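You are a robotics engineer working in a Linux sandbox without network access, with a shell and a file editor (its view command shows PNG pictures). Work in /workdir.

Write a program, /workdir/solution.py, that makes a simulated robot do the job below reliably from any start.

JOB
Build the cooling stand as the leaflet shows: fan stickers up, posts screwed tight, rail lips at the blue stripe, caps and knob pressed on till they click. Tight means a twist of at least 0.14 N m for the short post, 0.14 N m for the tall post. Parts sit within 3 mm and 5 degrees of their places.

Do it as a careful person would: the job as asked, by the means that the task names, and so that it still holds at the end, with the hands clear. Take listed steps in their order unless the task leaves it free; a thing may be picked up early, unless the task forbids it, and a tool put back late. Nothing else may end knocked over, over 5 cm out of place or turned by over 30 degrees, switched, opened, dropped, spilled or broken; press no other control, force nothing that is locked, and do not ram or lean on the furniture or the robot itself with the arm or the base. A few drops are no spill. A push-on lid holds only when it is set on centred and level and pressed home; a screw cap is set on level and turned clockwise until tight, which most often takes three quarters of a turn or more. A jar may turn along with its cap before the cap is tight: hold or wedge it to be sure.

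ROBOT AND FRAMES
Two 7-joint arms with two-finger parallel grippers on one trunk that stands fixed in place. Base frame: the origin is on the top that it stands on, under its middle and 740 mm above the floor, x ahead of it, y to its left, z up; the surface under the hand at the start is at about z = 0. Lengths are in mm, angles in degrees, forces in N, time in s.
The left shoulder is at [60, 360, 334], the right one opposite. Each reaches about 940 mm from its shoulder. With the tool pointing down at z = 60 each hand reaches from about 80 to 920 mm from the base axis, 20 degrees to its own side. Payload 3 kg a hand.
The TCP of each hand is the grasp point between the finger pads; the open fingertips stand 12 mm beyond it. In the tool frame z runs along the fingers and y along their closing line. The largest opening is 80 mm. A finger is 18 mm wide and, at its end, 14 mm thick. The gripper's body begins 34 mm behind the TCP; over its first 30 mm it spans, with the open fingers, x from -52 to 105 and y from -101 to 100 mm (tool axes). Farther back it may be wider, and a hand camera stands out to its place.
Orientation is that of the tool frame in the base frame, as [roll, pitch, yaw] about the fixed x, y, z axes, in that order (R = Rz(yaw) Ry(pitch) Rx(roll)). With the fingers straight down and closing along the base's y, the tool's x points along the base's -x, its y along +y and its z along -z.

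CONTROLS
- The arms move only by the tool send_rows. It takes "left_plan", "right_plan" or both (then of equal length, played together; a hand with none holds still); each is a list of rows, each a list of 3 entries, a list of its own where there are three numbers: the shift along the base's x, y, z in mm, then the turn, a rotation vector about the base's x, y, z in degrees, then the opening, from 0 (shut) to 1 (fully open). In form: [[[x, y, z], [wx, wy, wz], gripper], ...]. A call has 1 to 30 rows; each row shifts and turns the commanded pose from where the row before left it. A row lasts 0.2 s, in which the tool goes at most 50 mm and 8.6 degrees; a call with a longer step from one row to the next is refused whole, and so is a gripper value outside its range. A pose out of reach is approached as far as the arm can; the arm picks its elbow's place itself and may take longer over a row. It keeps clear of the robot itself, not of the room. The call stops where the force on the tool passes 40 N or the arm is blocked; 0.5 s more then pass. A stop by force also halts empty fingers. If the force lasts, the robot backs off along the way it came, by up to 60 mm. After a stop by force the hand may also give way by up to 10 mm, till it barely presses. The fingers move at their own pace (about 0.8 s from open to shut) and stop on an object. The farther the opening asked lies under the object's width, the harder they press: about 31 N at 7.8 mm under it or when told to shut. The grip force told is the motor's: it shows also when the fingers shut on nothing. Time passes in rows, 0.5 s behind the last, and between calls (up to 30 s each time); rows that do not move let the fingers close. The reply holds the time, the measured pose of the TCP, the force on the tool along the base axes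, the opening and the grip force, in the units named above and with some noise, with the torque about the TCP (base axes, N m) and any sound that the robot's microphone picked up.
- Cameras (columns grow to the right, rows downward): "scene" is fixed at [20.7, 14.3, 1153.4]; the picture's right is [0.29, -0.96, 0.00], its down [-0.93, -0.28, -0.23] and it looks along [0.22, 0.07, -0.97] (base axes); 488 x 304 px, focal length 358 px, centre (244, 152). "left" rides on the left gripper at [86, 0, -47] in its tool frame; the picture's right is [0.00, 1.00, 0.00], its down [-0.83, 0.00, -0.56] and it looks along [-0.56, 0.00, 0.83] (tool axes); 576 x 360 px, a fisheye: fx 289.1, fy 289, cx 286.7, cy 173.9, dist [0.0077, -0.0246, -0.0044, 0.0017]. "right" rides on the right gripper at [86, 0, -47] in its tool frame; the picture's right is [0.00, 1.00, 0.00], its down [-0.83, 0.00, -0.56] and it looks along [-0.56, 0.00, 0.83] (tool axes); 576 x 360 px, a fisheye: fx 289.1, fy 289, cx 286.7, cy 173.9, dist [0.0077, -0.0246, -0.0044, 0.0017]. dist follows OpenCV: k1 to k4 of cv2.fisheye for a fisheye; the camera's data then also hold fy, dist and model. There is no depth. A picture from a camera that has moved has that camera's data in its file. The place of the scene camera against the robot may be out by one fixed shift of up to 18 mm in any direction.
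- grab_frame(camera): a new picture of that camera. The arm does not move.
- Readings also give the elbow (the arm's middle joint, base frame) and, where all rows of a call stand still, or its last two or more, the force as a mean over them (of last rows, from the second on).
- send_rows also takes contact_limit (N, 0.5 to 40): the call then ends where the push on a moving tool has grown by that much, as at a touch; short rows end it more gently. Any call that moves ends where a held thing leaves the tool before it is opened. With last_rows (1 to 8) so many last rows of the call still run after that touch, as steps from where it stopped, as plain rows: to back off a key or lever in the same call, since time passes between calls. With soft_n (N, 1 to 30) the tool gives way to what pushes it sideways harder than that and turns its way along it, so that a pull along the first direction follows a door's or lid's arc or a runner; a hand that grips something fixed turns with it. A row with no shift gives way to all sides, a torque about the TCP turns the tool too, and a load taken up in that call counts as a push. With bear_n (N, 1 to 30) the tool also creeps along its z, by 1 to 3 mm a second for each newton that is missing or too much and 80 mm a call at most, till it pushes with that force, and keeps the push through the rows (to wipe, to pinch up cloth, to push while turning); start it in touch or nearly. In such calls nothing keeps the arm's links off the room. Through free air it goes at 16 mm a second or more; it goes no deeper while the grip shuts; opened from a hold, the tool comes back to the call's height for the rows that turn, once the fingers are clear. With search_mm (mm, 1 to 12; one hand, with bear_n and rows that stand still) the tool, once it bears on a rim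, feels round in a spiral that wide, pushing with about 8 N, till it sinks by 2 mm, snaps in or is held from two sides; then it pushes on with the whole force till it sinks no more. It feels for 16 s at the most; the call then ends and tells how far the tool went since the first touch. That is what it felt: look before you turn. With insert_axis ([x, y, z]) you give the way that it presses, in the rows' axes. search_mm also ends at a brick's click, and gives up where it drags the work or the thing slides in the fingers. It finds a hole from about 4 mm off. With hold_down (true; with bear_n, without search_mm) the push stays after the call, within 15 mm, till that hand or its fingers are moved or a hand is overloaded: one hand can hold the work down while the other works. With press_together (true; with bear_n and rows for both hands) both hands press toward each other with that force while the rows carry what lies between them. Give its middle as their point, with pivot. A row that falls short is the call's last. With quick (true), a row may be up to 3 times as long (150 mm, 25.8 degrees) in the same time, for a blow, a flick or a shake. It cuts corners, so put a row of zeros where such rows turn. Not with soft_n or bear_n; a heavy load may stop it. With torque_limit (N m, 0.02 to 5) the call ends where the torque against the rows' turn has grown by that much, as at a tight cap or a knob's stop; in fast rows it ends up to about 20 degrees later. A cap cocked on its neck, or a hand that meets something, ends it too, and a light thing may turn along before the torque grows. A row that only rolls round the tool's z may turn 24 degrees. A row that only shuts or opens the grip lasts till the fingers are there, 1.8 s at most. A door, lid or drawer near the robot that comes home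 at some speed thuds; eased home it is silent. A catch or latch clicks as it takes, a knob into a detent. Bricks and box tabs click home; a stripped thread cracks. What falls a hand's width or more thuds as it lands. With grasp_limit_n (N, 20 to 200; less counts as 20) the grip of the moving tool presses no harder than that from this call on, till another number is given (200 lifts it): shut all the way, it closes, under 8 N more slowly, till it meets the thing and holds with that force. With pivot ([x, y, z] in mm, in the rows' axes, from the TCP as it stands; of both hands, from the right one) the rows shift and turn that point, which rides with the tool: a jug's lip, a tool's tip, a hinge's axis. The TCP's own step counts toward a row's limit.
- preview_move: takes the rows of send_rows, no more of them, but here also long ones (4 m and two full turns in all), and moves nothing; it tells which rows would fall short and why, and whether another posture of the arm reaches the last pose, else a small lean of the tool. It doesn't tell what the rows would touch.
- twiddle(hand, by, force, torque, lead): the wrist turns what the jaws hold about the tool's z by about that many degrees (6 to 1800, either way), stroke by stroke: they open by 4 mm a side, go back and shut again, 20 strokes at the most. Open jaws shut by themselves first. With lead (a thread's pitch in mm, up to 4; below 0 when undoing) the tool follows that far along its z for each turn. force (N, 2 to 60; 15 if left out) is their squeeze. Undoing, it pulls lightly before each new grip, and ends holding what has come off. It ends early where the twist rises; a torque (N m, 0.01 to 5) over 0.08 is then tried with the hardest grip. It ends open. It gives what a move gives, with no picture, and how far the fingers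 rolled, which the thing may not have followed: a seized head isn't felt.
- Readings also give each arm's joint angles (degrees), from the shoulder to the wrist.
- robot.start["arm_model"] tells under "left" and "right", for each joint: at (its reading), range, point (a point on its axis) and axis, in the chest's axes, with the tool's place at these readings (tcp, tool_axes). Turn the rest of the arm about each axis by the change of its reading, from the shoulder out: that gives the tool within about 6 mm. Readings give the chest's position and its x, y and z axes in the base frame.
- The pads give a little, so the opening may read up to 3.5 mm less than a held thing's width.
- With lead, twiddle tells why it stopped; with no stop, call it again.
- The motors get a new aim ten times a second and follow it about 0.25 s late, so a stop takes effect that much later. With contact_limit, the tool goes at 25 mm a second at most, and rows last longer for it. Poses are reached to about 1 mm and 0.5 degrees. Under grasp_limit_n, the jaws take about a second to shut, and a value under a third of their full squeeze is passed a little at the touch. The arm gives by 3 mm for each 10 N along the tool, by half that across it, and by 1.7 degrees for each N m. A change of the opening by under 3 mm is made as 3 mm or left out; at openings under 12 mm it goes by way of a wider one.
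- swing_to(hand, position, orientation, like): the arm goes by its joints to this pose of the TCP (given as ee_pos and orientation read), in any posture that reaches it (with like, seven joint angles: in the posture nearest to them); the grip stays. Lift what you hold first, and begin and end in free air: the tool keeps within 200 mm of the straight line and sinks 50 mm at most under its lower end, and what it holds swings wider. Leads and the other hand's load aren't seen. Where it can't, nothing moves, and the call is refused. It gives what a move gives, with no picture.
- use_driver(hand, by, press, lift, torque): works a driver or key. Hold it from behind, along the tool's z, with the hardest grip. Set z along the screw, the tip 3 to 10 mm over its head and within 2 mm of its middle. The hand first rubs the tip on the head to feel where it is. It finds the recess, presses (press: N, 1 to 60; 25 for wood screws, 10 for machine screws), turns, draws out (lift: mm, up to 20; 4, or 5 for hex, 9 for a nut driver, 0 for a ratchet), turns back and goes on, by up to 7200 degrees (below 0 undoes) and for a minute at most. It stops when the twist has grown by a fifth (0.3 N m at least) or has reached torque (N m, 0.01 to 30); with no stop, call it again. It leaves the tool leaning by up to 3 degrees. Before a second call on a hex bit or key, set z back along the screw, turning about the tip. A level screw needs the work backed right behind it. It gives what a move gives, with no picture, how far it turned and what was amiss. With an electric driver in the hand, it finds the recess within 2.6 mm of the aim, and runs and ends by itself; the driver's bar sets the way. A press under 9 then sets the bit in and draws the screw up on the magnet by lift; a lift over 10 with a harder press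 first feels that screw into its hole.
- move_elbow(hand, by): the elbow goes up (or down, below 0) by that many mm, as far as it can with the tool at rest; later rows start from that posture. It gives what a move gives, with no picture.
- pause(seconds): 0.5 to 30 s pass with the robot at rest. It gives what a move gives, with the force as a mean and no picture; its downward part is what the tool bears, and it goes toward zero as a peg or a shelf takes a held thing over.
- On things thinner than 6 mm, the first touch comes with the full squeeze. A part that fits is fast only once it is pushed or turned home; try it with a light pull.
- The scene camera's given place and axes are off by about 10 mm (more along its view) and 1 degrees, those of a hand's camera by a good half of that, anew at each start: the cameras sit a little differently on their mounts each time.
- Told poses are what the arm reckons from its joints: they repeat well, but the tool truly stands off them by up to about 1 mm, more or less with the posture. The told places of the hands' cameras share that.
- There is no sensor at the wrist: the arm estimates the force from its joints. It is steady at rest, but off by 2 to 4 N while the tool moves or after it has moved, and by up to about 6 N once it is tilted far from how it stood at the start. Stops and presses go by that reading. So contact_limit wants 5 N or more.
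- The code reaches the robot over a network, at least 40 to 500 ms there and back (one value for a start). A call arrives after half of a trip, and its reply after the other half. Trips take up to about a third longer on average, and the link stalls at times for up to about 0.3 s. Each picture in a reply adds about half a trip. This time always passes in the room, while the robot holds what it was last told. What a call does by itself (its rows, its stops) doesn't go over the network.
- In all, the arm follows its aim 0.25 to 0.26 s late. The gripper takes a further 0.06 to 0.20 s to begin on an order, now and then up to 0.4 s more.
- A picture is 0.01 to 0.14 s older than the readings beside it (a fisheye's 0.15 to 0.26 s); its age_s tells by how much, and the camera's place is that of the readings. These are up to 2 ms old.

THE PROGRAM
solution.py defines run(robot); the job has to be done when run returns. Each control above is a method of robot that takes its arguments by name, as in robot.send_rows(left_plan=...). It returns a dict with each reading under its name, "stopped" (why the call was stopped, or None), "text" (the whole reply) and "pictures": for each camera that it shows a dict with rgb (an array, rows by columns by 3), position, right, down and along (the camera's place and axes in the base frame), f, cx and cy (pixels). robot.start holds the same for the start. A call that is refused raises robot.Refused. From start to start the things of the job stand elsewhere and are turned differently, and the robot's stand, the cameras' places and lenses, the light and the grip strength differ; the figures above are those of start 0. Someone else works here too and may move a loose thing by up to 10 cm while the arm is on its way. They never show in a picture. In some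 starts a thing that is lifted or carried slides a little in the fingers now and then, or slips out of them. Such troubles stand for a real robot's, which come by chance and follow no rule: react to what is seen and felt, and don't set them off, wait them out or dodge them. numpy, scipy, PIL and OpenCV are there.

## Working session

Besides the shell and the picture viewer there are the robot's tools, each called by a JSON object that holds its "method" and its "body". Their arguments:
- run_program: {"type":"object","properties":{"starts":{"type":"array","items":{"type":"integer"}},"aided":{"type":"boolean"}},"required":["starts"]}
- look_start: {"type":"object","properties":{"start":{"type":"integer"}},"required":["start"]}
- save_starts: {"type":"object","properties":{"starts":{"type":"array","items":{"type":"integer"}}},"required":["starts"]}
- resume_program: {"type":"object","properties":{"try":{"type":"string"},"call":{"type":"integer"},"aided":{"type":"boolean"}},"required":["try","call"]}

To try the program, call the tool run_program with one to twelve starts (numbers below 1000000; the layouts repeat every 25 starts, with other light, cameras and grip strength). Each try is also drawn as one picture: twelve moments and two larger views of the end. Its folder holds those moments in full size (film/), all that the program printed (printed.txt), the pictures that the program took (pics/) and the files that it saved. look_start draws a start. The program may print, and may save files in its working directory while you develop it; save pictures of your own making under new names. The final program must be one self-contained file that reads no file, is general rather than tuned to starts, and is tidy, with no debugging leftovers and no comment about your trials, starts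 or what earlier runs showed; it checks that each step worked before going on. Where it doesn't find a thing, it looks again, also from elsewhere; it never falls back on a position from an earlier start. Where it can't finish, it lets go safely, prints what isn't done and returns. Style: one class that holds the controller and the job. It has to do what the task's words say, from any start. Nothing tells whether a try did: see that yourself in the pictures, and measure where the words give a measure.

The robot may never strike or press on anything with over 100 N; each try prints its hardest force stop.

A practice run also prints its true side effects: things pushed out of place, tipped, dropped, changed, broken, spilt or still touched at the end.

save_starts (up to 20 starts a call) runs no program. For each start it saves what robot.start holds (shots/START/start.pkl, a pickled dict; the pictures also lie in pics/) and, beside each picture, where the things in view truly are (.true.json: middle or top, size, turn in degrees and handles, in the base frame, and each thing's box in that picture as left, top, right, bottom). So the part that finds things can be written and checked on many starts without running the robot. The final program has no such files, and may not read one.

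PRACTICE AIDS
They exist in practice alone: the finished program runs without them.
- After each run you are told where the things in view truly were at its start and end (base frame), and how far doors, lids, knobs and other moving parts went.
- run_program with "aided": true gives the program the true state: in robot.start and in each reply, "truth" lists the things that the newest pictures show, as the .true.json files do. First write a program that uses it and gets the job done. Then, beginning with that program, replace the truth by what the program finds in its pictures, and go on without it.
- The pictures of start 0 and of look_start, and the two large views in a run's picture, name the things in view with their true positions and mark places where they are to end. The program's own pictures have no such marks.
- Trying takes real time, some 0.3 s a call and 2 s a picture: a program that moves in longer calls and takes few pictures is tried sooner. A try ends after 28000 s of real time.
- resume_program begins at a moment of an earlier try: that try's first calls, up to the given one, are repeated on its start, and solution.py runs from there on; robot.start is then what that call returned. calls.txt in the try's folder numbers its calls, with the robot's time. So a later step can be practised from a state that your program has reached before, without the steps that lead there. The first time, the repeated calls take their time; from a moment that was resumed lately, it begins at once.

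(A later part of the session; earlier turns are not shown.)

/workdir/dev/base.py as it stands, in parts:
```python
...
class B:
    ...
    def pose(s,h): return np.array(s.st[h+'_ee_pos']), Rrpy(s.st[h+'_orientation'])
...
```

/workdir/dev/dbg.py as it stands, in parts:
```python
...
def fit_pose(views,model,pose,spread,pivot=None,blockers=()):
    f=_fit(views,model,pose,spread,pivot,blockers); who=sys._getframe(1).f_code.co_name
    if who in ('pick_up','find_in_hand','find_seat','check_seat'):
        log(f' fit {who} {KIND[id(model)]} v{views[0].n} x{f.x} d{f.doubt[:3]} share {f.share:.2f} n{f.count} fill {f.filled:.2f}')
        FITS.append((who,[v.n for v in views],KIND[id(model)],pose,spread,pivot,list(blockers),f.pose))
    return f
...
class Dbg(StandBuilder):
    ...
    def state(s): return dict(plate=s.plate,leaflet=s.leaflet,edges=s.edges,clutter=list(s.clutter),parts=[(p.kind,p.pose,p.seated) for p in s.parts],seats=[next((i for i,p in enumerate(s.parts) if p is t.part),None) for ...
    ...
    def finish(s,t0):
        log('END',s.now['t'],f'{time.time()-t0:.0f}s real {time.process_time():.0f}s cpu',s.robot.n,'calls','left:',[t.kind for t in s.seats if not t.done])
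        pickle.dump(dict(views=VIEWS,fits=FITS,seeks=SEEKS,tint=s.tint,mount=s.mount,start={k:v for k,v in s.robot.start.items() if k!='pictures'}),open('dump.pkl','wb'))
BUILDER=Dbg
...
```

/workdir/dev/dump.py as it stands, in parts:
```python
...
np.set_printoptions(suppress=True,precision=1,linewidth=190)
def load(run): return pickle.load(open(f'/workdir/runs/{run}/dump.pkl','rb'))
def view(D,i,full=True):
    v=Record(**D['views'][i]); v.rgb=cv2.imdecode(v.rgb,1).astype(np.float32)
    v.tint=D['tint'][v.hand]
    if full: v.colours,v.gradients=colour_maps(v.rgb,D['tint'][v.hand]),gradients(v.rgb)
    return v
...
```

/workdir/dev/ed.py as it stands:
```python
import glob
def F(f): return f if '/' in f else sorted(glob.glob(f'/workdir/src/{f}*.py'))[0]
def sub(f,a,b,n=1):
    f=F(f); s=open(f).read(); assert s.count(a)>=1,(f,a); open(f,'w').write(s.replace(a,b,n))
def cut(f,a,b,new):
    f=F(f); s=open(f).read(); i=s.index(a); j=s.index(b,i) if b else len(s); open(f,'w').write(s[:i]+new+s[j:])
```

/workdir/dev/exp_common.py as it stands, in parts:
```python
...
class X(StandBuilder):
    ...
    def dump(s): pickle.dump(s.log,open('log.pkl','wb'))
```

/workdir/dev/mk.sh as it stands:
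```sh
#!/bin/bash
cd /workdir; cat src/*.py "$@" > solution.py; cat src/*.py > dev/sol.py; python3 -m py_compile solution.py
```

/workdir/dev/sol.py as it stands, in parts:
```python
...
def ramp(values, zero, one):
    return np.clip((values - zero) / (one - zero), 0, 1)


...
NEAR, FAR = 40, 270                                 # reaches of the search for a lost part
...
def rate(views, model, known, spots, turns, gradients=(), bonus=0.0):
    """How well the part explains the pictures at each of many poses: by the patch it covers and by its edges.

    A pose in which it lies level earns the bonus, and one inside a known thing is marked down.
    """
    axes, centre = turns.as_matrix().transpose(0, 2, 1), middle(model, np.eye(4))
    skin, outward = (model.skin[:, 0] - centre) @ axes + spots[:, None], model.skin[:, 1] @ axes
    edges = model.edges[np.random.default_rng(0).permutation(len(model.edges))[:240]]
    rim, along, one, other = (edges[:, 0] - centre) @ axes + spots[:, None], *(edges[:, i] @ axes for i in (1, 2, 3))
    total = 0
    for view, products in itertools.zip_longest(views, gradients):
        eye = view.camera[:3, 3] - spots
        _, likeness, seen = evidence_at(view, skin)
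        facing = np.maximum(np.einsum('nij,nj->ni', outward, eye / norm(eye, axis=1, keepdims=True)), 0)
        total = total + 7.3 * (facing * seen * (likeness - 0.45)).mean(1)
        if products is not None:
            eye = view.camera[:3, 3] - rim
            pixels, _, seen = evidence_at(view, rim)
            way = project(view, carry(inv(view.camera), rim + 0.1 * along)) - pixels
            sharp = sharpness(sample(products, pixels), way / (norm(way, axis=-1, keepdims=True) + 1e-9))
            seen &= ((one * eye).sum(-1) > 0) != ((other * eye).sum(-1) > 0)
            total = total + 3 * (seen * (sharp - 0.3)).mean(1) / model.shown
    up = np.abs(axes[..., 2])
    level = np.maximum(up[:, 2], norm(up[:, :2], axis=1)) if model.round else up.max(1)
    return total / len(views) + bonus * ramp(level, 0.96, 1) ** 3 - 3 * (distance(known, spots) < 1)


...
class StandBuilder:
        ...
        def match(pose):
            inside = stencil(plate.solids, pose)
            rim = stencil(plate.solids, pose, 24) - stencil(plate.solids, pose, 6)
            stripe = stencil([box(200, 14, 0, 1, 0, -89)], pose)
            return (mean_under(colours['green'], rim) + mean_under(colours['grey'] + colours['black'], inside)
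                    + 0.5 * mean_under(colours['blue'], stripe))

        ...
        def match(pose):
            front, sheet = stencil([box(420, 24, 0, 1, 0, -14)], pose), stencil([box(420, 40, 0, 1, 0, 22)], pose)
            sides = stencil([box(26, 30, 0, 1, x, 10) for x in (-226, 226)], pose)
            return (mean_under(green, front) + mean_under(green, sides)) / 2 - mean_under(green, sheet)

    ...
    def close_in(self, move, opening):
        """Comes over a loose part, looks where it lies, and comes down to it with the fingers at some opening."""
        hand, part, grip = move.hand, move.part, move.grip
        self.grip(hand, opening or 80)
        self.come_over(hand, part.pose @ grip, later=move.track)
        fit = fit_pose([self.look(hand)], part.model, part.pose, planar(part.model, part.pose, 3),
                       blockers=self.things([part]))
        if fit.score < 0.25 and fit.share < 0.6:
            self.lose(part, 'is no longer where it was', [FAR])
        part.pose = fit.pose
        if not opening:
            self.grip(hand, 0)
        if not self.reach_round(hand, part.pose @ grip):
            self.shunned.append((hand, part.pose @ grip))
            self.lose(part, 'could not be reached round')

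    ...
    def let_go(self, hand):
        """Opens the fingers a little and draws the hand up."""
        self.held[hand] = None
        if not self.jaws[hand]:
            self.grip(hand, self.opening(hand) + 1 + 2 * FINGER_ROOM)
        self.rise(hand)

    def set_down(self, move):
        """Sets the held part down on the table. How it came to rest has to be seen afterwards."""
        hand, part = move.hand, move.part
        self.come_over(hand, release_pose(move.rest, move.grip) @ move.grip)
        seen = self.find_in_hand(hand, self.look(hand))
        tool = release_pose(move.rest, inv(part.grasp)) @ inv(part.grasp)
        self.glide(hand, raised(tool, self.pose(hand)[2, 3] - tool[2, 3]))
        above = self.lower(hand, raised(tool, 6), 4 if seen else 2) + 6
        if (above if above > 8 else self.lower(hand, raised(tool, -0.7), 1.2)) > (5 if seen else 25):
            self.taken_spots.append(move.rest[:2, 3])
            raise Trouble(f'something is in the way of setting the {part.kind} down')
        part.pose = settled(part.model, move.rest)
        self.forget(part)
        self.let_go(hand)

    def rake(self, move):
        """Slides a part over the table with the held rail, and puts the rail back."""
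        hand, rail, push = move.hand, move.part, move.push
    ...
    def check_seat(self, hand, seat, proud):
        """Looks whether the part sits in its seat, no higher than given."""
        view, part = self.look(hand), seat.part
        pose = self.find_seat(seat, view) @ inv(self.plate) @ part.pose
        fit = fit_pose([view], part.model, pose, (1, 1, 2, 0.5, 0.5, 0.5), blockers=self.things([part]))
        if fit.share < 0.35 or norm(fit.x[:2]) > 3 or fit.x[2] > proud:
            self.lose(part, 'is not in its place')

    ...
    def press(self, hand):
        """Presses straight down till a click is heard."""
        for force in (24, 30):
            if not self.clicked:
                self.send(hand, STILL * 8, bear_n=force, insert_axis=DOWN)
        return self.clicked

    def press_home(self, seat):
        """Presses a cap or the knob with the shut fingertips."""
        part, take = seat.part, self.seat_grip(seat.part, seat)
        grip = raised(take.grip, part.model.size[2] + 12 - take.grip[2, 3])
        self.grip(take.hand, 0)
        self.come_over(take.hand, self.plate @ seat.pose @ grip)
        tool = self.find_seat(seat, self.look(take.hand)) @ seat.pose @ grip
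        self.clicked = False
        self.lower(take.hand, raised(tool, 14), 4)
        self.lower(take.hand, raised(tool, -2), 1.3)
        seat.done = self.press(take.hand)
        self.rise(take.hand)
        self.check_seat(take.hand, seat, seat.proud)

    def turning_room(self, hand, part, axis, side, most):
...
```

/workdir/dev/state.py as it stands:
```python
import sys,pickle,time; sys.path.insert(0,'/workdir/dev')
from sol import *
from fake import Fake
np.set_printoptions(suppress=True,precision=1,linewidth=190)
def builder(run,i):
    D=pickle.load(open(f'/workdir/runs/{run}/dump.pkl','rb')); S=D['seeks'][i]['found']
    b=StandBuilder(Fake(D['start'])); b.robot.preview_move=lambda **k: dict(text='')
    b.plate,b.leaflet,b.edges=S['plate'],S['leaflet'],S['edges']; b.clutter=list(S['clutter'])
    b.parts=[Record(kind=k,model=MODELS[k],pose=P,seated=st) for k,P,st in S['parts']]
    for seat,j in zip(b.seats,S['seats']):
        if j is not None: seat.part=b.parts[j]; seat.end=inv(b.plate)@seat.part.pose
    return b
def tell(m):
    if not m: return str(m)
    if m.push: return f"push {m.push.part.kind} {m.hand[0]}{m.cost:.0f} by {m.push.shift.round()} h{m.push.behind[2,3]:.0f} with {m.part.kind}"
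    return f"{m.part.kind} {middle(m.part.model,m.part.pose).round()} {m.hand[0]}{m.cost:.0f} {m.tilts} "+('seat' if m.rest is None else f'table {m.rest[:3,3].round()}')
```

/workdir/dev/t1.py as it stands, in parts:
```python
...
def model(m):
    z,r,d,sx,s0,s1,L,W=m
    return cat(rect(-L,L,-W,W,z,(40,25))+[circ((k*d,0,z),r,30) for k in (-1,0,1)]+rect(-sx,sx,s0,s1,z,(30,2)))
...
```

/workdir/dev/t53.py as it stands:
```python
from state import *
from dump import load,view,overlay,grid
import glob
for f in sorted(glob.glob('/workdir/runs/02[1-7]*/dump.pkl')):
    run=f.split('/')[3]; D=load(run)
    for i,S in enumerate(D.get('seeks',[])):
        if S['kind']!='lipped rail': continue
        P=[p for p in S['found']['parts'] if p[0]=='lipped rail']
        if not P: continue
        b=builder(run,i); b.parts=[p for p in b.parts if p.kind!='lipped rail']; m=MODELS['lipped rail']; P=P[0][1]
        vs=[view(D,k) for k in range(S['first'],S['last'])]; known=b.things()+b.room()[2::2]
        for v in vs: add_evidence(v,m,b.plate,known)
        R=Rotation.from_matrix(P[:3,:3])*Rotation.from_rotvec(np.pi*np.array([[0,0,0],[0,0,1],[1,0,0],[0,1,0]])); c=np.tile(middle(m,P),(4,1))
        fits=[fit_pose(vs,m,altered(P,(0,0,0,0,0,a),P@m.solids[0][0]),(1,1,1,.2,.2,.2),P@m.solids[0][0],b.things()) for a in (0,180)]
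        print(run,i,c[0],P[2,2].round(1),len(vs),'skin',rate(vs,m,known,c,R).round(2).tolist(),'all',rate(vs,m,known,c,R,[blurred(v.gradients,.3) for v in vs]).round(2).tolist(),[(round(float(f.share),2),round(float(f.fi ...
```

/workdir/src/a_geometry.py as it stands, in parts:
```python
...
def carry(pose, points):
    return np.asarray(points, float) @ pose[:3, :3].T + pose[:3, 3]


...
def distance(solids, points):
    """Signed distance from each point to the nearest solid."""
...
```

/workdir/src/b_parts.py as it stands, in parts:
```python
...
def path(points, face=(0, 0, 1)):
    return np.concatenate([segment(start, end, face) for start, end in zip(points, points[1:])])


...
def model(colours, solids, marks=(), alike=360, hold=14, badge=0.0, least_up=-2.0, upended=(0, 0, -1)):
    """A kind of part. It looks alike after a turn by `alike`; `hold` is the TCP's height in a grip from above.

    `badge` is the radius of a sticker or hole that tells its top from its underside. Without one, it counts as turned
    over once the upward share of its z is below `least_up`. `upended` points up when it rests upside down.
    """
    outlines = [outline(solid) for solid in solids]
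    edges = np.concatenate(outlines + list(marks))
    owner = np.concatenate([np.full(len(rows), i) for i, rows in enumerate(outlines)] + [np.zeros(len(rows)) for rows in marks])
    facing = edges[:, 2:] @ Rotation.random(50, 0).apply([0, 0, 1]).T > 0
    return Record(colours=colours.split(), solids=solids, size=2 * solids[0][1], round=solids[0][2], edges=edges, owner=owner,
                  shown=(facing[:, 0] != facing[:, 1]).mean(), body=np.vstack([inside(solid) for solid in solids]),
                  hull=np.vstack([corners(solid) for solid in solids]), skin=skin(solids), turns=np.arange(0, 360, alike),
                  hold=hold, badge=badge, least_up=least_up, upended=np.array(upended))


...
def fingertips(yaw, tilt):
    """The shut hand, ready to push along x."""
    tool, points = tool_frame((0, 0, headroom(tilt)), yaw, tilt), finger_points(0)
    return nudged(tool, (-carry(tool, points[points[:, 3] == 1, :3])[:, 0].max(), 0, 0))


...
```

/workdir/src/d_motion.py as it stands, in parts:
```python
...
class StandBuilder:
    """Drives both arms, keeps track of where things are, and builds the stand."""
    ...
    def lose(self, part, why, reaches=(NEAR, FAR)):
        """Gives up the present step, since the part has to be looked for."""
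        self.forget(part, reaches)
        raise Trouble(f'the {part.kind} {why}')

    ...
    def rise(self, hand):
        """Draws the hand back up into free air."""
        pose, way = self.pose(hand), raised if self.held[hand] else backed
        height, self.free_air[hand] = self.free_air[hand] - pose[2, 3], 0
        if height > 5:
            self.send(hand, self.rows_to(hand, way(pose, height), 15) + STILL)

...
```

```bash
cd /workdir; python - <<'E'
import sys; sys.path.insert(0,'dev')
from ed import *
sub('c_rec',"""    return total / len(views) + bonus * ramp(level, 0.96, 1) ** 3 - 3 * (distance(known, spots) < 1)""",
"""    cores = (model.cores - centre) @ axes + spots[:, None]
    sunk = (np.minimum(distance(known, cores), cores[..., 2]) < 1).any(1)
    return total / len(views) + bonus * ramp(level, 0.96, 1) ** 3 - 3 * sunk""")
sub('b_parts',"""    return Record(colours=colours.split(),""","""    cores = np.array([solids[0][0][:3, 3]] + [carry(pose, (0, 0, -half[2] / 2)) for pose, half, _ in solids[1:]])
    return Record(cores=cores, colours=colours.split(),""")
sub('g_h',"""        if fit.score < 0.25 and fit.share < 0.6:
            self.lose(part, 'is no longer where it was', [FAR])
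        part.pose = fit.pose
""","""        if fit.count > 12:
            if fit.score < 0.25 and fit.share < 0.6:
                self.lose(part, 'is no longer where it was', [FAR])
            part.pose = fit.pose
""")
sub('g_h',"""        self.let_go(hand)
        self.check_seat(hand, seat, seat.proud + 1)
""","""        self.let_go(hand)
        if not (seat.pressed and seat.done):
            self.check_seat(hand, seat, seat.proud + 1)
""")
sub('g_h','''        """Presses a cap or the knob with the shut fingertips."""''','''        """Presses a cap or the knob with the shut fingertips, till it clicks or is felt to be home already."""''')
sub('g_h',"""        seat.done = self.press(take.hand)
        self.rise(take.hand)
        self.check_seat(take.hand, seat, seat.proud)
""","""        seat.done = self.press(take.hand) or abs(self.pose(take.hand)[2, 3] - tool[2, 3]) < 1
        self.rise(take.hand)
        if not seat.done:
            self.shunned.append((take.hand, tool))
            self.check_seat(take.hand, seat, seat.proud)
""")
sub('/workdir/dev/dbg.py',"if who in ('pick_up',","if who in ('close_in',")
sub('/workdir/dev/dbg.py',"        pickle.dump(dict(views=VIEWS,","        for k in range(0,len(VIEWS),80): pickle.dump(VIEWS[k:k+80],open(f'views{k//80}.pkl','wb'))\n        pickle.dump(dict(views=None,")
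sub('/workdir/dev/dump.py',"def load(run): return pickle.load(open(f'/workdir/runs/{run}/dump.pkl','rb'))","""def load(run):
    import glob
    D=pickle.load(open(f'/workdir/runs/{run}/dump.pkl','rb'))
    if D['views'] is None: D['views']=[v for f in sorted(glob.glob(f'/workdir/runs/{run}/views*.pkl')) for v in pickle.load(open(f,'rb'))]
    return D""")
E
grep -h "fit check_seat" runs/027_*/debug.log | python -c "
import sys,re,collections,numpy as np
d=collections.defaultdict(list)
for l in sys.stdin:
    m=re.match(r' fit check_seat (.*) v\d+ x\[(.*?)\] d.*share (\S+) n(\d+) fill (\S+)',l); x=list(map(float,m[2].split())); d[m[1]].append((np.hypot(*x[:2]),x[2],float(m[3]),int(m[4]),float(m[5])))
for k,v in d.items(): v=np.array(v); print(k,len(v),'min',v.min(0).round(2),'med',np.median(v,0).round(2),'max',v.max(0).round(2))
"; grep -h "fit find_in_hand" runs/027_*/debug.log | python -c "
import sys,re,collections,numpy as np
d=collections.defaultdict(list)
for l in sys.stdin:
    m=re.match(r' fit find_in_hand (.*) v\d+ x\[(.*?)\] d.*share (\S+) n(\d+) fill (\S+)',l); x=list(map(float,m[2].split())); d[m[1]].append((x[0],x[2],x[4],float(m[3]),int(m[4]),float(m[5])))
for k,v in d.items(): v=np.array(v); print(k,len(v),'min',v.min(0).round(2),'med',np.median(v,0).round(2),'max',v.max(0).round(2))
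"
```

```text
fan 21 min [ 1.40e-01 -1.20e+00  8.90e-01  1.79e+02  1.60e-01] med [  0.45  -0.7    0.96 182.     0.43] max [  1.03  -0.3    1.   192.     0.52]
guard 20 min [  0.22  -0.     0.89 148.     0.69] med [  0.38   0.2    0.98 149.     0.75] max [  0.8    0.4    0.99 157.     0.82]
cap 78 min [ 0.   -0.7   0.32 47.    0.85] med [ 0.2   0.1   0.85 47.    1.  ] max [ 0.61  4.7   1.   78.    1.  ]
knob 6 min [ 0.14 -0.3   0.79 72.    0.44] med [ 0.21 -0.15  0.9  82.    0.98] max [ 0.45  0.2   0.94 82.    1.  ]
short post 24 min [ 1.00e-01 -2.00e-01  7.00e-01  1.06e+02  8.60e-01] med [  0.59   1.65   0.89 134.     0.99] max [  1.22   3.8    0.99 140.     1.  ]
tall post 24 min [ 0.00e+00 -3.00e-01  8.40e-01  1.37e+02  1.10e-01] med [  0.52   2.1    0.93 166.5    0.9 ] max [  1.81   4.4    0.99 173.     1.  ]
lipped rail 5 min [  0.4   -1.5    0.85 169.     0.86] med [  0.92  -0.6    0.92 199.     0.99] max [ 1.21e+00 -1.00e-01  9.50e-01  2.06e+02  1.00e+00]
plain rail 5 min [  0.5   -1.2    0.96 183.     0.65] med [  0.67  -0.5    0.99 187.     0.77] max [ 1.06e+00 -1.00e-01  1.00e+00  1.91e+02  8.70e-01]
fan 34 min [-2.00e+00 -9.70e+00 -2.30e+00  7.40e-01  1.36e+02  1.20e-01] med [ -0.6    0.3    0.     0.87 226.     0.68] max [  2.     5.2    0.6    0.97 227.     0.98]
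guard 20 min [ -0.8   -0.2   -0.4    0.78 186.     0.57] med [ -0.4    0.2   -0.2    0.86 187.     0.76] max [  0.7    1.    -0.     0.91 188.     0.97]
cap 56 min [-2.3  -8.7  -2.2   0.51 29.    0.  ] med [-0.35  0.3  -0.25  0.95 33.    0.99] max [ 5.2  7.9  0.4  1.  78.   1. ]
lipped rail 18 min [-2.7  -0.1  -3.2   0.84 59.    0.67] med [ 0.    0.9  -0.1   0.98 74.5   0.97] max [  0.8   3.5   0.5   1.  182.    1. ]
plain rail 7 min [-1.2   0.4   0.    0.76 67.    0.32] med [ 0.    1.2   0.2   0.92 74.    0.68] max [1.00e-01 1.50e+00 8.00e-01 9.70e-01 1.64e+02 7.60e-01]
knob 6 min [-0.9  -0.4  -0.8   0.95 39.    0.95] med [-0.5   0.   -0.35  0.97 40.    0.98] max [ 0.4  0.5  0.1  1.  41.   1. ]
short post 25 min [-2.5  -7.2  -3.    0.53 43.    0.45] med [ 0.   -0.4  -0.5   0.85 89.    0.99] max [  1.4    0.8    0.8    0.98 110.     1.  ]
tall post 49 min [ -1.4  -10.1   -3.     0.49  64.     0.13] med [ 1.2  -1.2  -0.2   0.75 91.    0.86] max [  9.2    1.3    2.5    0.96 150.     1.  ]
```

```bash
cd /workdir
bash dev/mk.sh dev/dbg.py; python -c "import solution"; cd dev; python t53.py | cut -c1-140 | head -4
```

```text
024_start23 1 [420.3 446.3   7.3] 1.0 5 skin [0.98, 0.98, -1.91, -1.93] all [2.24, 2.05, -0.83, -0.85] [(0.95, 0.99), (0.77, 0.89)]
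024_start23 5 [289.6 510.3   7.3] 1.0 5 skin [0.95, 0.96, -1.96, -1.98] all [2.16, 1.97, -0.9, -0.93] [(0.9, 0.98), (0.74, 0.88)]
024_start24 2 [ 291.2 -150.7    7.3] 1.0 5 skin [0.81, 0.82, -2.09, -2.07] all [1.84, 1.69, -1.09, -1.11] [(0.92, 0.97), (0.74, 0.85)]
024_start24 3 [ 292.3 -150.9    7.3] 1.0 5 skin [0.81, 0.81, -2.1, -2.07] all [1.85, 1.69, -1.09, -1.11] [(0.92, 0.97), (0.74, 0.85)]
```

{"method": "run_program", "body": {"starts": [73,74,27,33,35,40,46]}}

```text
start 73: the program ran to its end; ended at 4044 s after 2099 calls; force stops 0; side effects: none; picture: runs/028_start73/film.png
truly, at the start (base frame, mm): cooler plate middle [227.0, 131.0, 27.0], turned 176.0 degrees; small fan middle [187.0, 312.0, 8.0], turned -30.0 degrees; fan guard middle [360.0, 370.0, 16.0], turned -90.0 degrees; small fan middle [286.0, 293.0, 8.0], turned -173.0 degrees; fan guard middle [357.0, 448.0, 16.0], turned -87.0 degrees; small fan middle [129.0, 494.0, 8.0], turned 0.0 degrees; fan guard middle [360.0, 540.0, 16.0], turned -90.0 degrees; lipped rail middle [421.0, 447.0, 14.0], turned -90.0 degrees; plain rail middle [534.0, -171.0, 7.0], turned -82.0 degrees; pin cap middle [365.0, -167.0, 7.0], turned -51.0 degrees; short post middle [385.0, -44.0, 26.0], turned -108.0 degrees; short post middle [295.0, -90.0, 13.0], turned -22.0 degrees; tall post middle [290.0, -218.0, 13.0], turned -157.0 degrees; tall post middle [384.0, -249.0, 13.0], turned -136.0 degrees; speed knob middle [258.0, -35.0, 8.0], turned -167.0 degrees; leaflet middle [579.0, 209.0, 133.0], turned -91.0 degrees
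truly, at the end (base frame, mm): cooler plate middle [224.0, 129.0, 27.0], turned 177.0 degrees; small fan middle [224.0, 129.0, 32.0], turned -4.0 degrees; fan guard middle [299.0, 124.0, 43.0], turned -94.0 degrees; small fan middle [299.0, 124.0, 32.0], turned 176.0 degrees; fan guard middle [223.0, 129.0, 43.0], turned -94.0 degrees; small fan middle [149.0, 133.0, 32.0], turned -93.0 degrees; fan guard middle [148.0, 133.0, 43.0], turned -94.0 degrees; lipped rail middle [211.0, 508.0, 7.0], turned -91.0 degrees; plain rail middle [534.0, -171.0, 7.0], turned -82.0 degrees; pin cap middle [320.0, 143.0, 54.0], turned -134.0 degrees; pin cap middle [128.0, 114.0, 54.0], turned -3.0 degrees; pin cap middle [245.0, 147.0, 54.0], turned -9.0 degrees; pin cap middle [277.0, 105.0, 54.0], turned 86.0 degrees; pin cap middle [170.0, 152.0, 54.0], turned 169.0 degrees; pin cap middle [202.0, 110.0, 54.0], turned -173.0 degrees; short post middle [356.0, 193.0, 50.0], turned -80.0 degrees
Not done: lipped rail, plain rail

start 74: the program ran to its end; ended at 2413 s after 1270 calls; force stops 0; side effects: none; picture: runs/028_start74/film.png
truly, at the start (base frame, mm): cooler plate middle [275.0, 120.0, 27.0], turned -95.0 degrees; small fan middle [289.0, 355.0, 8.0], turned -87.0 degrees; fan guard middle [360.0, 320.0, 16.0], turned -90.0 degrees; small fan middle [185.0, 378.0, 8.0], turned 168.0 degrees; fan guard middle [366.0, 394.0, 16.0], turned -91.0 degrees; small fan middle [234.0, 466.0, 8.0], turned -20.0 degrees; fan guard middle [367.0, 490.0, 16.0], turned -91.0 degrees; lipped rail middle [457.0, 416.0, 14.0], turned -103.0 degrees; plain rail middle [475.0, -212.0, 7.0], turned -90.0 degrees; pin cap middle [287.0, -86.0,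 7.0], turned -98.0 degrees; pin cap middle [293.0, -159.0, 7.0], turned -177.0 degrees; pin cap middle [346.0, -136.0, 7.0], turned -55.0 degrees; pin cap middle [228.0, -266.0, 7.0], turned 143.0 degrees; short post middle [393.0, -215.0, 13.0], turned -126.0 degrees; short post middle [173.0, -254.0, 13.0], turned 48.0 degrees; tall post middle [404.0, -304.0, 13.0], turned -147.0 degrees
truly, at the end (base frame, mm): cooler plate middle [273.0, 117.0, 27.0], turned -96.0 degrees; small fan middle [281.0, 192.0, 32.0], turned -96.0 degrees; fan guard middle [280.0, 192.0, 43.0], turned -96.0 degrees; small fan middle [266.0, 43.0, 32.0], turned 174.0 degrees; fan guard middle [273.0, 117.0, 43.0], turned 174.0 degrees; small fan middle [273.0, 118.0, 32.0], turned 85.0 degrees; fan guard middle [266.0, 43.0, 43.0], turned 174.0 degrees; lipped rail middle [202.0, 125.0, 80.0], turned -95.0 degrees; plain rail middle [344.0, 110.0, 97.0], turned -96.0 degrees; pin cap middle [263.0, 214.0, 54.0], turned -74.0 degrees; pin cap middle [255.0, 139.0, 54.0], turned -93.0 degrees; pin cap middle [299.0, 170.0, 54.0], turned -30.0 degrees; pin cap middle [291.0, 95.0, 54.0], turned -175.0 degrees; pin cap middle [248.0, 64.0, 54.0], turned -176.0 degrees; pin cap middle [284.0, 21.0, 54.0], turned 15.0 degrees; short post middle [189.0, -3.0, 50.0], turned -63.0 degrees
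The stand is built.

start 27: the program ran to its end; ended at 2785 s after 1388 calls; force stops 0; side effects: none; picture: runs/028_start27/film.png
truly, at the start (base frame, mm): cooler plate middle [300.0, 250.0, 27.0], turned -90.0 degrees; small fan middle [224.0, 466.0, 8.0], turned -33.0 degrees; fan guard middle [360.0, 470.0, 16.0], turned -90.0 degrees; fan guard middle [357.0, 553.0, 16.0], turned -92.0 degrees; small fan middle [46.0, 560.0, 8.0], turned 131.0 degrees; fan guard middle [352.0, 620.0, 16.0], turned -90.0 degrees; lipped rail middle [416.0, 561.0, 14.0], turned 90.0 degrees; plain rail middle [520.0, -38.0, 7.0], turned 176.0 degrees; pin cap middle [418.0, 79.0, 7.0], turned 170.0 degrees; pin cap middle [387.0, -136.0, 7.0], turned 160.0 degrees; pin cap middle [347.0, -69.0, 7.0], turned 70.0 degrees; short post middle [381.0, 20.0, 13.0], turned -47.0 degrees; short post middle [283.0, -61.0, 13.0], turned 160.0 degrees; tall post middle [512.0, -157.0, 13.0], turned -177.0 degrees; tall post middle [414.0, -260.0, 13.0], turned -105.0 degrees; speed knob middle [325.0, 54.0, 8.0], turned 66.0 degrees
truly, at the end (base frame, mm): cooler plate middle [296.0, 250.0, 27.0], turned -88.0 degrees; small fan middle [294.0, 325.0, 32.0], turned -88.0 degrees; fan guard middle [294.0, 324.0, 43.0], turned -88.0 degrees; small fan middle [296.0, 250.0, 32.0], turned -179.0 degrees; fan guard middle [296.0, 250.0, 43.0], turned 1.0 degrees; small fan middle [298.0, 175.0, 32.0], turned 2.0 degrees; fan guard middle [298.0, 175.0, 43.0], turned -89.0 degrees; lipped rail middle [223.0, 249.0, 80.0], turned -88.0 degrees; plain rail middle [368.0, 251.0, 97.0], turned -89.0 degrees; pin cap middle [273.0, 344.0, 54.0], turned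 -108.0 degrees; pin cap middle [314.0, 305.0, 54.0], turned -174.0 degrees; pin cap middle [275.0, 269.0, 54.0], turned -119.0 degrees; pin cap middle [277.0, 194.0, 54.0], turned -155.0 degrees; pin cap middle [316.0, 230.0, 54.0], turned 101.0 degrees; pin cap middle [318.0, 155.0, 54.0], turned -99.0 degrees; short post middle [227.0, 120.0, 50.0], turned 45.0 degrees
The stand is built.

start 33: the program ran to its end; ended at 2416 s after 1285 calls; force stops 0; side effects: none; picture: runs/028_start33/film.png
truly, at the start (base frame, mm): cooler plate middle [249.0, -39.0, 27.0], turned -177.0 degrees; small fan middle [328.0, 117.0, 8.0], turned -85.0 degrees; fan guard middle [360.0, 220.0, 16.0], turned -90.0 degrees; small fan middle [175.0, 276.0, 8.0], turned -102.0 degrees; fan guard middle [366.0, 308.0, 16.0], turned -92.0 degrees; small fan middle [250.0, 360.0, 8.0], turned 91.0 degrees; fan guard middle [360.0, 384.0, 16.0], turned -96.0 degrees; lipped rail middle [421.0, 318.0, 14.0], turned 90.0 degrees; plain rail middle [524.0, -362.0, 7.0], turned -32.0 degrees; pin cap middle [209.0, -171.0, 7.0], turned 45.0 degrees; pin cap middle [312.0, -257.0, 7.0], turned 68.0 degrees; pin cap middle [273.0, -277.0, 7.0], turned -127.0 degrees; short post middle [203.0, -291.0, 13.0], turned 136.0 degrees; short post middle [348.0, -341.0, 26.0], turned -70.0 degrees; tall post middle [311.0, -415.0, 13.0], turned -61.0 degrees; tall post middle [341.0, -524.0, 13.0], turned -39.0 degrees
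truly, at the end (base frame, mm): cooler plate middle [253.0, -39.0, 27.0], turned -177.0 degrees; small fan middle [327.0, -36.0, 32.0], turned -87.0 degrees; fan guard middle [327.0, -36.0, 43.0], turned -87.0 degrees; small fan middle [177.0, -42.0, 32.0], turned -87.0 degrees; fan guard middle [253.0, -39.0, 43.0], turned -87.0 degrees; small fan middle [253.0, -39.0, 32.0], turned 92.0 degrees; fan guard middle [178.0, -42.0, 43.0], turned -178.0 degrees; lipped rail middle [249.0, 33.0, 80.0], turned -178.0 degrees; plain rail middle [256.0, -111.0, 97.0], turned 3.0 degrees; pin cap middle [346.0, -14.0, 54.0], turned 78.0 degrees; pin cap middle [272.0, -18.0, 54.0], turned -103.0 degrees; pin cap middle [233.0, -60.0, 54.0], turned 32.0 degrees; pin cap middle [308.0, -56.0, 54.0], turned 71.0 degrees; pin cap middle [197.0, -21.0, 54.0], turned -125.0 degrees; pin cap middle [159.0, -63.0, 54.0], turned -91.0 degrees; short post middle [121.0, 27.0, 50.0], turned 4.0 degrees
The stand is built.

start 35: the program ran to its end; ended at 2016 s after 1178 calls; force stops 0; side effects: none; picture: runs/028_start35/film.png
truly, at the start (base frame, mm): cooler plate middle [258.0, 48.0, 27.0], turned -3.0 degrees; small fan middle [192.0, 219.0, 8.0], turned 66.0 degrees; fan guard middle [358.0, 258.0, 16.0], turned -97.0 degrees; small fan middle [191.0, 346.0, 8.0], turned 172.0 degrees; fan guard middle [360.0, 338.0, 16.0], turned -92.0 degrees; small fan middle [268.0, 486.0, 8.0], turned 143.0 degrees; fan guard middle [355.0, 426.0, 16.0], turned -91.0 degrees; lipped rail middle [448.0, 355.0, 14.0], turned -82.0 degrees; plain rail middle [400.0, -266.0, 7.0], turned -89.0 degrees; pin cap middle [311.0, -179.0, 7.0], turned -41.0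 degrees; pin cap middle [323.0, -141.0, 7.0], turned 90.0 degrees; pin cap middle [302.0, -351.0, 7.0], turned -132.0 degrees; short post middle [272.0, -124.0, 26.0], turned -113.0 degrees; short post middle [308.0, -306.0, 26.0], turned -104.0 degrees; tall post middle [232.0, -368.0, 13.0], turned 176.0 degrees; tall post middle [393.0, -479.0, 13.0], turned 176.0 degrees
truly, at the end (base frame, mm): cooler plate middle [256.0, 46.0, 27.0], turned -6.0 degrees; small fan middle [181.0, 53.0, 32.0], turned 84.0 degrees; fan guard middle [182.0, 54.0, 43.0], turned -95.0 degrees; small fan middle [331.0, 39.0, 32.0], turned 85.0 degrees; fan guard middle [256.0, 46.0, 43.0], turned -96.0 degrees; small fan middle [256.0, 46.0, 32.0], turned 175.0 degrees; fan guard middle [331.0, 39.0, 43.0], turned -96.0 degrees; lipped rail middle [249.0, -25.0, 80.0], turned -5.0 degrees; plain rail middle [263.0, 118.0, 97.0], turned -5.0 degrees; pin cap middle [204.0, 71.0, 54.0], turned 80.0 degrees; pin cap middle [160.0, 35.0, 54.0], turned -152.0 degrees; pin cap middle [278.0, 64.0, 54.0], turned -30.0 degrees; pin cap middle [235.0, 28.0, 54.0], turned 84.0 degrees; pin cap middle [353.0, 57.0, 54.0], turned 143.0 degrees; pin cap middle [309.0, 21.0, 54.0], turned -108.0 degrees; short post middle [122.0, -13.0, 50.0], turned -175.0 degrees
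The stand is built.

start 40: the program ran to its end; ended at 2306 s after 1327 calls; force stops 0; side effects: none; picture: runs/028_start40/film.png
truly, at the start (base frame, mm): cooler plate middle [237.0, -85.0, 27.0], turned -3.0 degrees; small fan middle [321.0, 70.0, 8.0], turned -62.0 degrees; fan guard middle [363.0, 167.0, 16.0], turned -94.0 degrees; small fan middle [84.0, 120.0, 8.0], turned 180.0 degrees; fan guard middle [366.0, 252.0, 16.0], turned -91.0 degrees; small fan middle [99.0, 232.0, 8.0], turned -155.0 degrees; fan guard middle [363.0, 338.0, 16.0], turned -86.0 degrees; lipped rail middle [448.0, 164.0, 14.0], turned -93.0 degrees; plain rail middle [455.0, -346.0, 7.0], turned -92.0 degrees; pin cap middle [188.0, -230.0, 7.0], turned -114.0 degrees; pin cap middle [205.0, -311.0, 7.0], turned 49.0 degrees; pin cap middle [263.0, -264.0, 7.0], turned -75.0 degrees; pin cap middle [276.0, -331.0, 7.0], turned -170.0 degrees; pin cap middle [298.0, -506.0, 7.0], turned -165.0 degrees; pin cap middle [193.0, -556.0, 7.0], turned 171.0 degrees; short post middle [372.0, -238.0, 13.0], turned 77.0 degrees
truly, at the end (base frame, mm): cooler plate middle [234.0, -85.0, 27.0], turned -3.0 degrees; small fan middle [234.0, -85.0, 32.0], turned -93.0 degrees; fan guard middle [159.0, -82.0, 43.0], turned 177.0 degrees; small fan middle [159.0, -81.0, 32.0], turned -93.0 degrees; fan guard middle [234.0, -85.0, 43.0], turned 177.0 degrees; small fan middle [309.0, -88.0, 32.0], turned 177.0 degrees; fan guard middle [309.0, -89.0, 43.0], turned -93.0 degrees; lipped rail middle [230.0, -157.0, 80.0], turned -3.0 degrees; plain rail middle [237.0, -14.0, 97.0], turned -3.0 degrees; pin cap middle [138.0, -100.0, 54.0], turned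 -118.0 degrees; pin cap middle [330.0, -70.0, 54.0], turned -153.0 degrees; pin cap middle [180.0, -62.0, 54.0], turned -78.0 degrees; pin cap middle [213.0, -104.0, 54.0], turned -159.0 degrees; pin cap middle [255.0, -66.0, 54.0], turned 147.0 degrees; pin cap middle [288.0, -108.0, 54.0], turned 138.0 degrees; short post middle [102.0, -150.0, 50.0], turned -107.0 degrees
The stand is built.

start 46: the program ran to its end; ended at 2545 s after 1362 calls; force stops 0; side effects: none; picture: runs/028_start46/film.png
truly, at the start (base frame, mm): cooler plate middle [262.0, -27.0, 27.0], turned 12.0 degrees; small fan middle [177.0, 140.0, 8.0], turned 89.0 degrees; fan guard middle [363.0, 160.0, 16.0], turned -82.0 degrees; small fan middle [153.0, 257.0, 8.0], turned 175.0 degrees; fan guard middle [357.0, 273.0, 16.0], turned -89.0 degrees; small fan middle [283.0, 329.0, 8.0], turned 63.0 degrees; fan guard middle [360.0, 340.0, 16.0], turned -90.0 degrees; lipped rail middle [462.0, 258.0, 14.0], turned -91.0 degrees; plain rail middle [495.0, -397.0, 7.0], turned -75.0 degrees; pin cap middle [362.0, -189.0, 7.0], turned 39.0 degrees; pin cap middle [188.0, -187.0, 7.0], turned -38.0 degrees; pin cap middle [324.0, -334.0, 7.0], turned 58.0 degrees; pin cap middle [253.0, -293.0, 7.0], turned 78.0 degrees; pin cap middle [255.0, -425.0, 7.0], turned 107.0 degrees; short post middle [206.0, -264.0, 13.0], turned -121.0 degrees; short post middle [398.0, -397.0, 13.0], turned -110.0 degrees
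truly, at the end (base frame, mm): cooler plate middle [264.0, -31.0, 27.0], turned 12.0 degrees; small fan middle [191.0, -47.0, 32.0], turned 102.0 degrees; fan guard middle [191.0, -47.0, 43.0], turned -78.0 degrees; small fan middle [337.0, -15.0, 32.0], turned -78.0 degrees; fan guard middle [264.0, -31.0, 43.0], turned -78.0 degrees; small fan middle [263.0, -31.0, 32.0], turned 12.0 degrees; fan guard middle [337.0, -15.0, 43.0], turned -79.0 degrees; lipped rail middle [279.0, -100.0, 80.0], turned 12.0 degrees; plain rail middle [248.0, 38.0, 97.0], turned 12.0 degrees; pin cap middle [206.0, -23.0, 54.0], turned 36.0 degrees; pin cap middle [175.0, -71.0, 54.0], turned -25.0 degrees; pin cap middle [279.0, -7.0, 54.0], turned 70.0 degrees; pin cap middle [249.0, -55.0, 54.0], turned 105.0 degrees; pin cap middle [322.0, -39.0, 54.0], turned 29.0 degrees; pin cap middle [353.0, 9.0, 54.0], turned 133.0 degrees; short post middle [154.0, -128.0, 50.0], turned -57.0 degrees
The stand is built.
```

```bash
cd /workdir; for n in 74 27 33 35 40 46; do echo == $n; grep -E "^(TROUBLE|END|MOVE.*PUSH|SURVEY)" runs/028_start$n/debug.log | tail -n +2| cut -c1-130; done; echo == 73;  grep -E "^(TROUBLE|END|MOVE.*PUSH)" runs/028_start73/debug.log | cut -c1-130 | head -6; grep -E "^(MOVE|ONWARD|TROUBLE|SEEK|SURVEY|END)" runs/028_start73/debug.log | grep -A24 "seat .128.  72.  24" | cut -c1-170; grep -c leant runs/028_*/debug.log | tr '\n' ' '
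```

```text
== 74
MOVE #422 PUSH cap at [ 160. -324.    7.] by [-83. 144.   0.] l cost 9 tilt 12 height 0 with lipped rail
END 2412.7 3470s real 552s cpu 1270 calls left: []
== 27
TROUBLE #1054 v113 the tall post slipped out of the right hand
TROUBLE #1091 v123 the right arm did not reach its posture
END 2784.5 3473s real 311s cpu 1388 calls left: []
== 33
TROUBLE #86 v19 the fan would not go onto its place
TROUBLE #904 v103 the tall post slipped out of the left hand
END 2416.3 3105s real 277s cpu 1285 calls left: []
== 35
END 2015.9 2658s real 212s cpu 1178 calls left: []
== 40
TROUBLE #218 v37 the guard slipped out of the left hand
END 2305.5 3402s real 284s cpu 1327 calls left: []
== 46
TROUBLE #121 v23 the right hand was held up
TROUBLE #133 v23 the right hand was held up
TROUBLE #145 v23 the left hand was held up
TROUBLE #158 v23 the left hand was held up
TROUBLE #910 v102 the tall post is no longer where it was
END 2544.8 3283s real 297s cpu 1362 calls left: []
== 73
MOVE #500 PUSH cap at [ 81. -26.   7.] by [ -27. -102.    0.] l cost 15 tilt 45 height 0 with fingers
TROUBLE #510 v66 the cap is no longer where it was
TROUBLE #956 v103 the tall post slipped out of the left hand
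TROUBLE #1384 v152 the lipped rail slipped out of the left hand
MOVE #1422 PUSH lipped rail at [289. 514.  12.] by [-41.  -9.   0.] l cost 5 tilt 15 height 19 with fingers
MOVE #1453 PUSH lipped rail at [266. 510.  12.] by [-42.  -5.   0.] l cost 5 tilt 30 height 19 with fingers
MOVE #1206 tall post at [ 384. -247.   33.] r cost 10 tilts (0, 0) seat [128.  72.  24.]
MOVE #1332 lipped rail at [421. 446.   7.] l cost 7 tilts (-15, -15) table [290. 510.   0.]
SEEK 13 #1374 v147-151 15s lipped rail [290. 510.   7.] (40, 270) (2.4, [290.0, 510.0, 6.0]) [('lipped rail', [290, 510, 7], 'up')]
MOVE #1374 lipped rail at [290. 510.   7.] l cost 15 tilts (0, 0) seat [  0. -72.  66.]
TROUBLE #1384 v152 the lipped rail slipped out of the left hand
SEEK 14 #1404 v153-157 16s lipped rail [290. 510.  66.] [270] (2.2, [289.0, 515.0, 13.0]) []
SEEK 15 #1422 v158-162 13s lipped rail [289. 514.  12.] [40] (2.2, [289.0, 514.0, 12.0]) [('lipped rail', [289, 514, 12], [0.0, -0.57, -0.82])]
MOVE #1422 PUSH lipped rail at [289. 514.  12.] by [-41.  -9.   0.] l cost 5 tilt 15 height 19 with fingers
SEEK 16 #1453 v164-168 13s lipped rail [255. 507.  13.] (40, 270) (2.3, [266.0, 511.0, 12.0]) [('lipped rail', [266, 510, 12], [0.0, -0.57, -0.82])]
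MOVE #1453 PUSH lipped rail at [266. 510.  12.] by [-42.  -5.   0.] l cost 5 tilt 30 height 19 with fingers
SEEK 17 #1484 v170-174 15s lipped rail [231. 505.  12.] (40, 270) (2.2, [244.0, 509.0, 12.0]) [('lipped rail', [244, 509, 12], [-0.0, -0.57, -0.82])]
MOVE #1484 PUSH lipped rail at [244. 509.  12.] by [-42.   1.   0.] l cost 6 tilt 30 height 19 with fingers
SEEK 18 #1523 v176-179 13s lipped rail [208. 510.  13.] (40, 270) (2.2, [223.0, 511.0, 12.0]) [('lipped rail', [223, 510, 12], [0.0, -0.57, -0.82])]
MOVE #1523 PUSH lipped rail at [223. 510.  12.] by [-42.   4.   0.] l cost 6 tilt 45 height 19 with fingers
SEEK 19 #1564 v181-184 13s lipped rail [188. 514.  12.] (40, 270) (2.3, [194.0, 512.0, 11.0]) [('lipped rail', [194, 512, 12], [0.0, -0.57, -0.82])]
MOVE #1564 lipped rail at [194. 512.  12.] l cost 15 tilts (0, 0) table [222. 510.  19.]
SEEK 20 #1610 v187-191 15s lipped rail [226. 510.  13.] (40, 270) (2.2, [234.0, 511.0, 12.0]) [('lipped rail', [234, 510, 12], [0.0, -0.57, -0.82])]
MOVE #1610 PUSH lipped rail at [234. 510.  12.] by [-42.  -1.   0.] l cost 7 tilt 30 height 19 with fingers
SEEK 21 #1646 v193-196 13s lipped rail [199. 511.  12.] (40, 270) (2.3, [212.0, 510.0, 12.0]) [('lipped rail', [213, 510, 12], [0.0, -0.57, -0.82])]
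MOVE #1646 PUSH lipped rail at [213. 510.  12.] by [-42.  -2.   0.] l cost 7 tilt 45 height 19 with fingers
SEEK 22 #1685 v198-201 13s lipped rail [177. 508.  12.] (40, 270) (2.3, [192.0, 510.0, 12.0]) [('lipped rail', [192, 510, 12], [0.0, -0.57, -0.82])]
MOVE #1685 PUSH lipped rail at [192. 510.  12.] by [-42.  -1.   0.] l cost 7 tilt 45 height 19 with fingers
SEEK 23 #1715 v203-205 9s lipped rail [171. 510.  12.] (40, 270) (2.2, [174.0, 509.0, 12.0]) [('lipped rail', [174, 510, 12], [-0.0, -0.57, -0.82])]
MOVE #1715 lipped rail at [174. 510.  12.] l cost 17 tilts (0, 0) table [222. 510.  19.]
SEEK 24 #1757 v208-212 14s lipped rail [226. 510.  13.] (40, 270) (2.2, [234.0, 510.0, 12.0]) [('lipped rail', [234, 510, 12], [0.0, -0.57, -0.82])]
runs/028_start27/debug.log:1 runs/028_start33/debug.log:0 runs/028_start35/debug.log:0 runs/028_start40/debug.log:0 runs/028_start46/debug.log:0 runs/028_start73/debug.log:0 runs/028_start74/debug.log:0 
```

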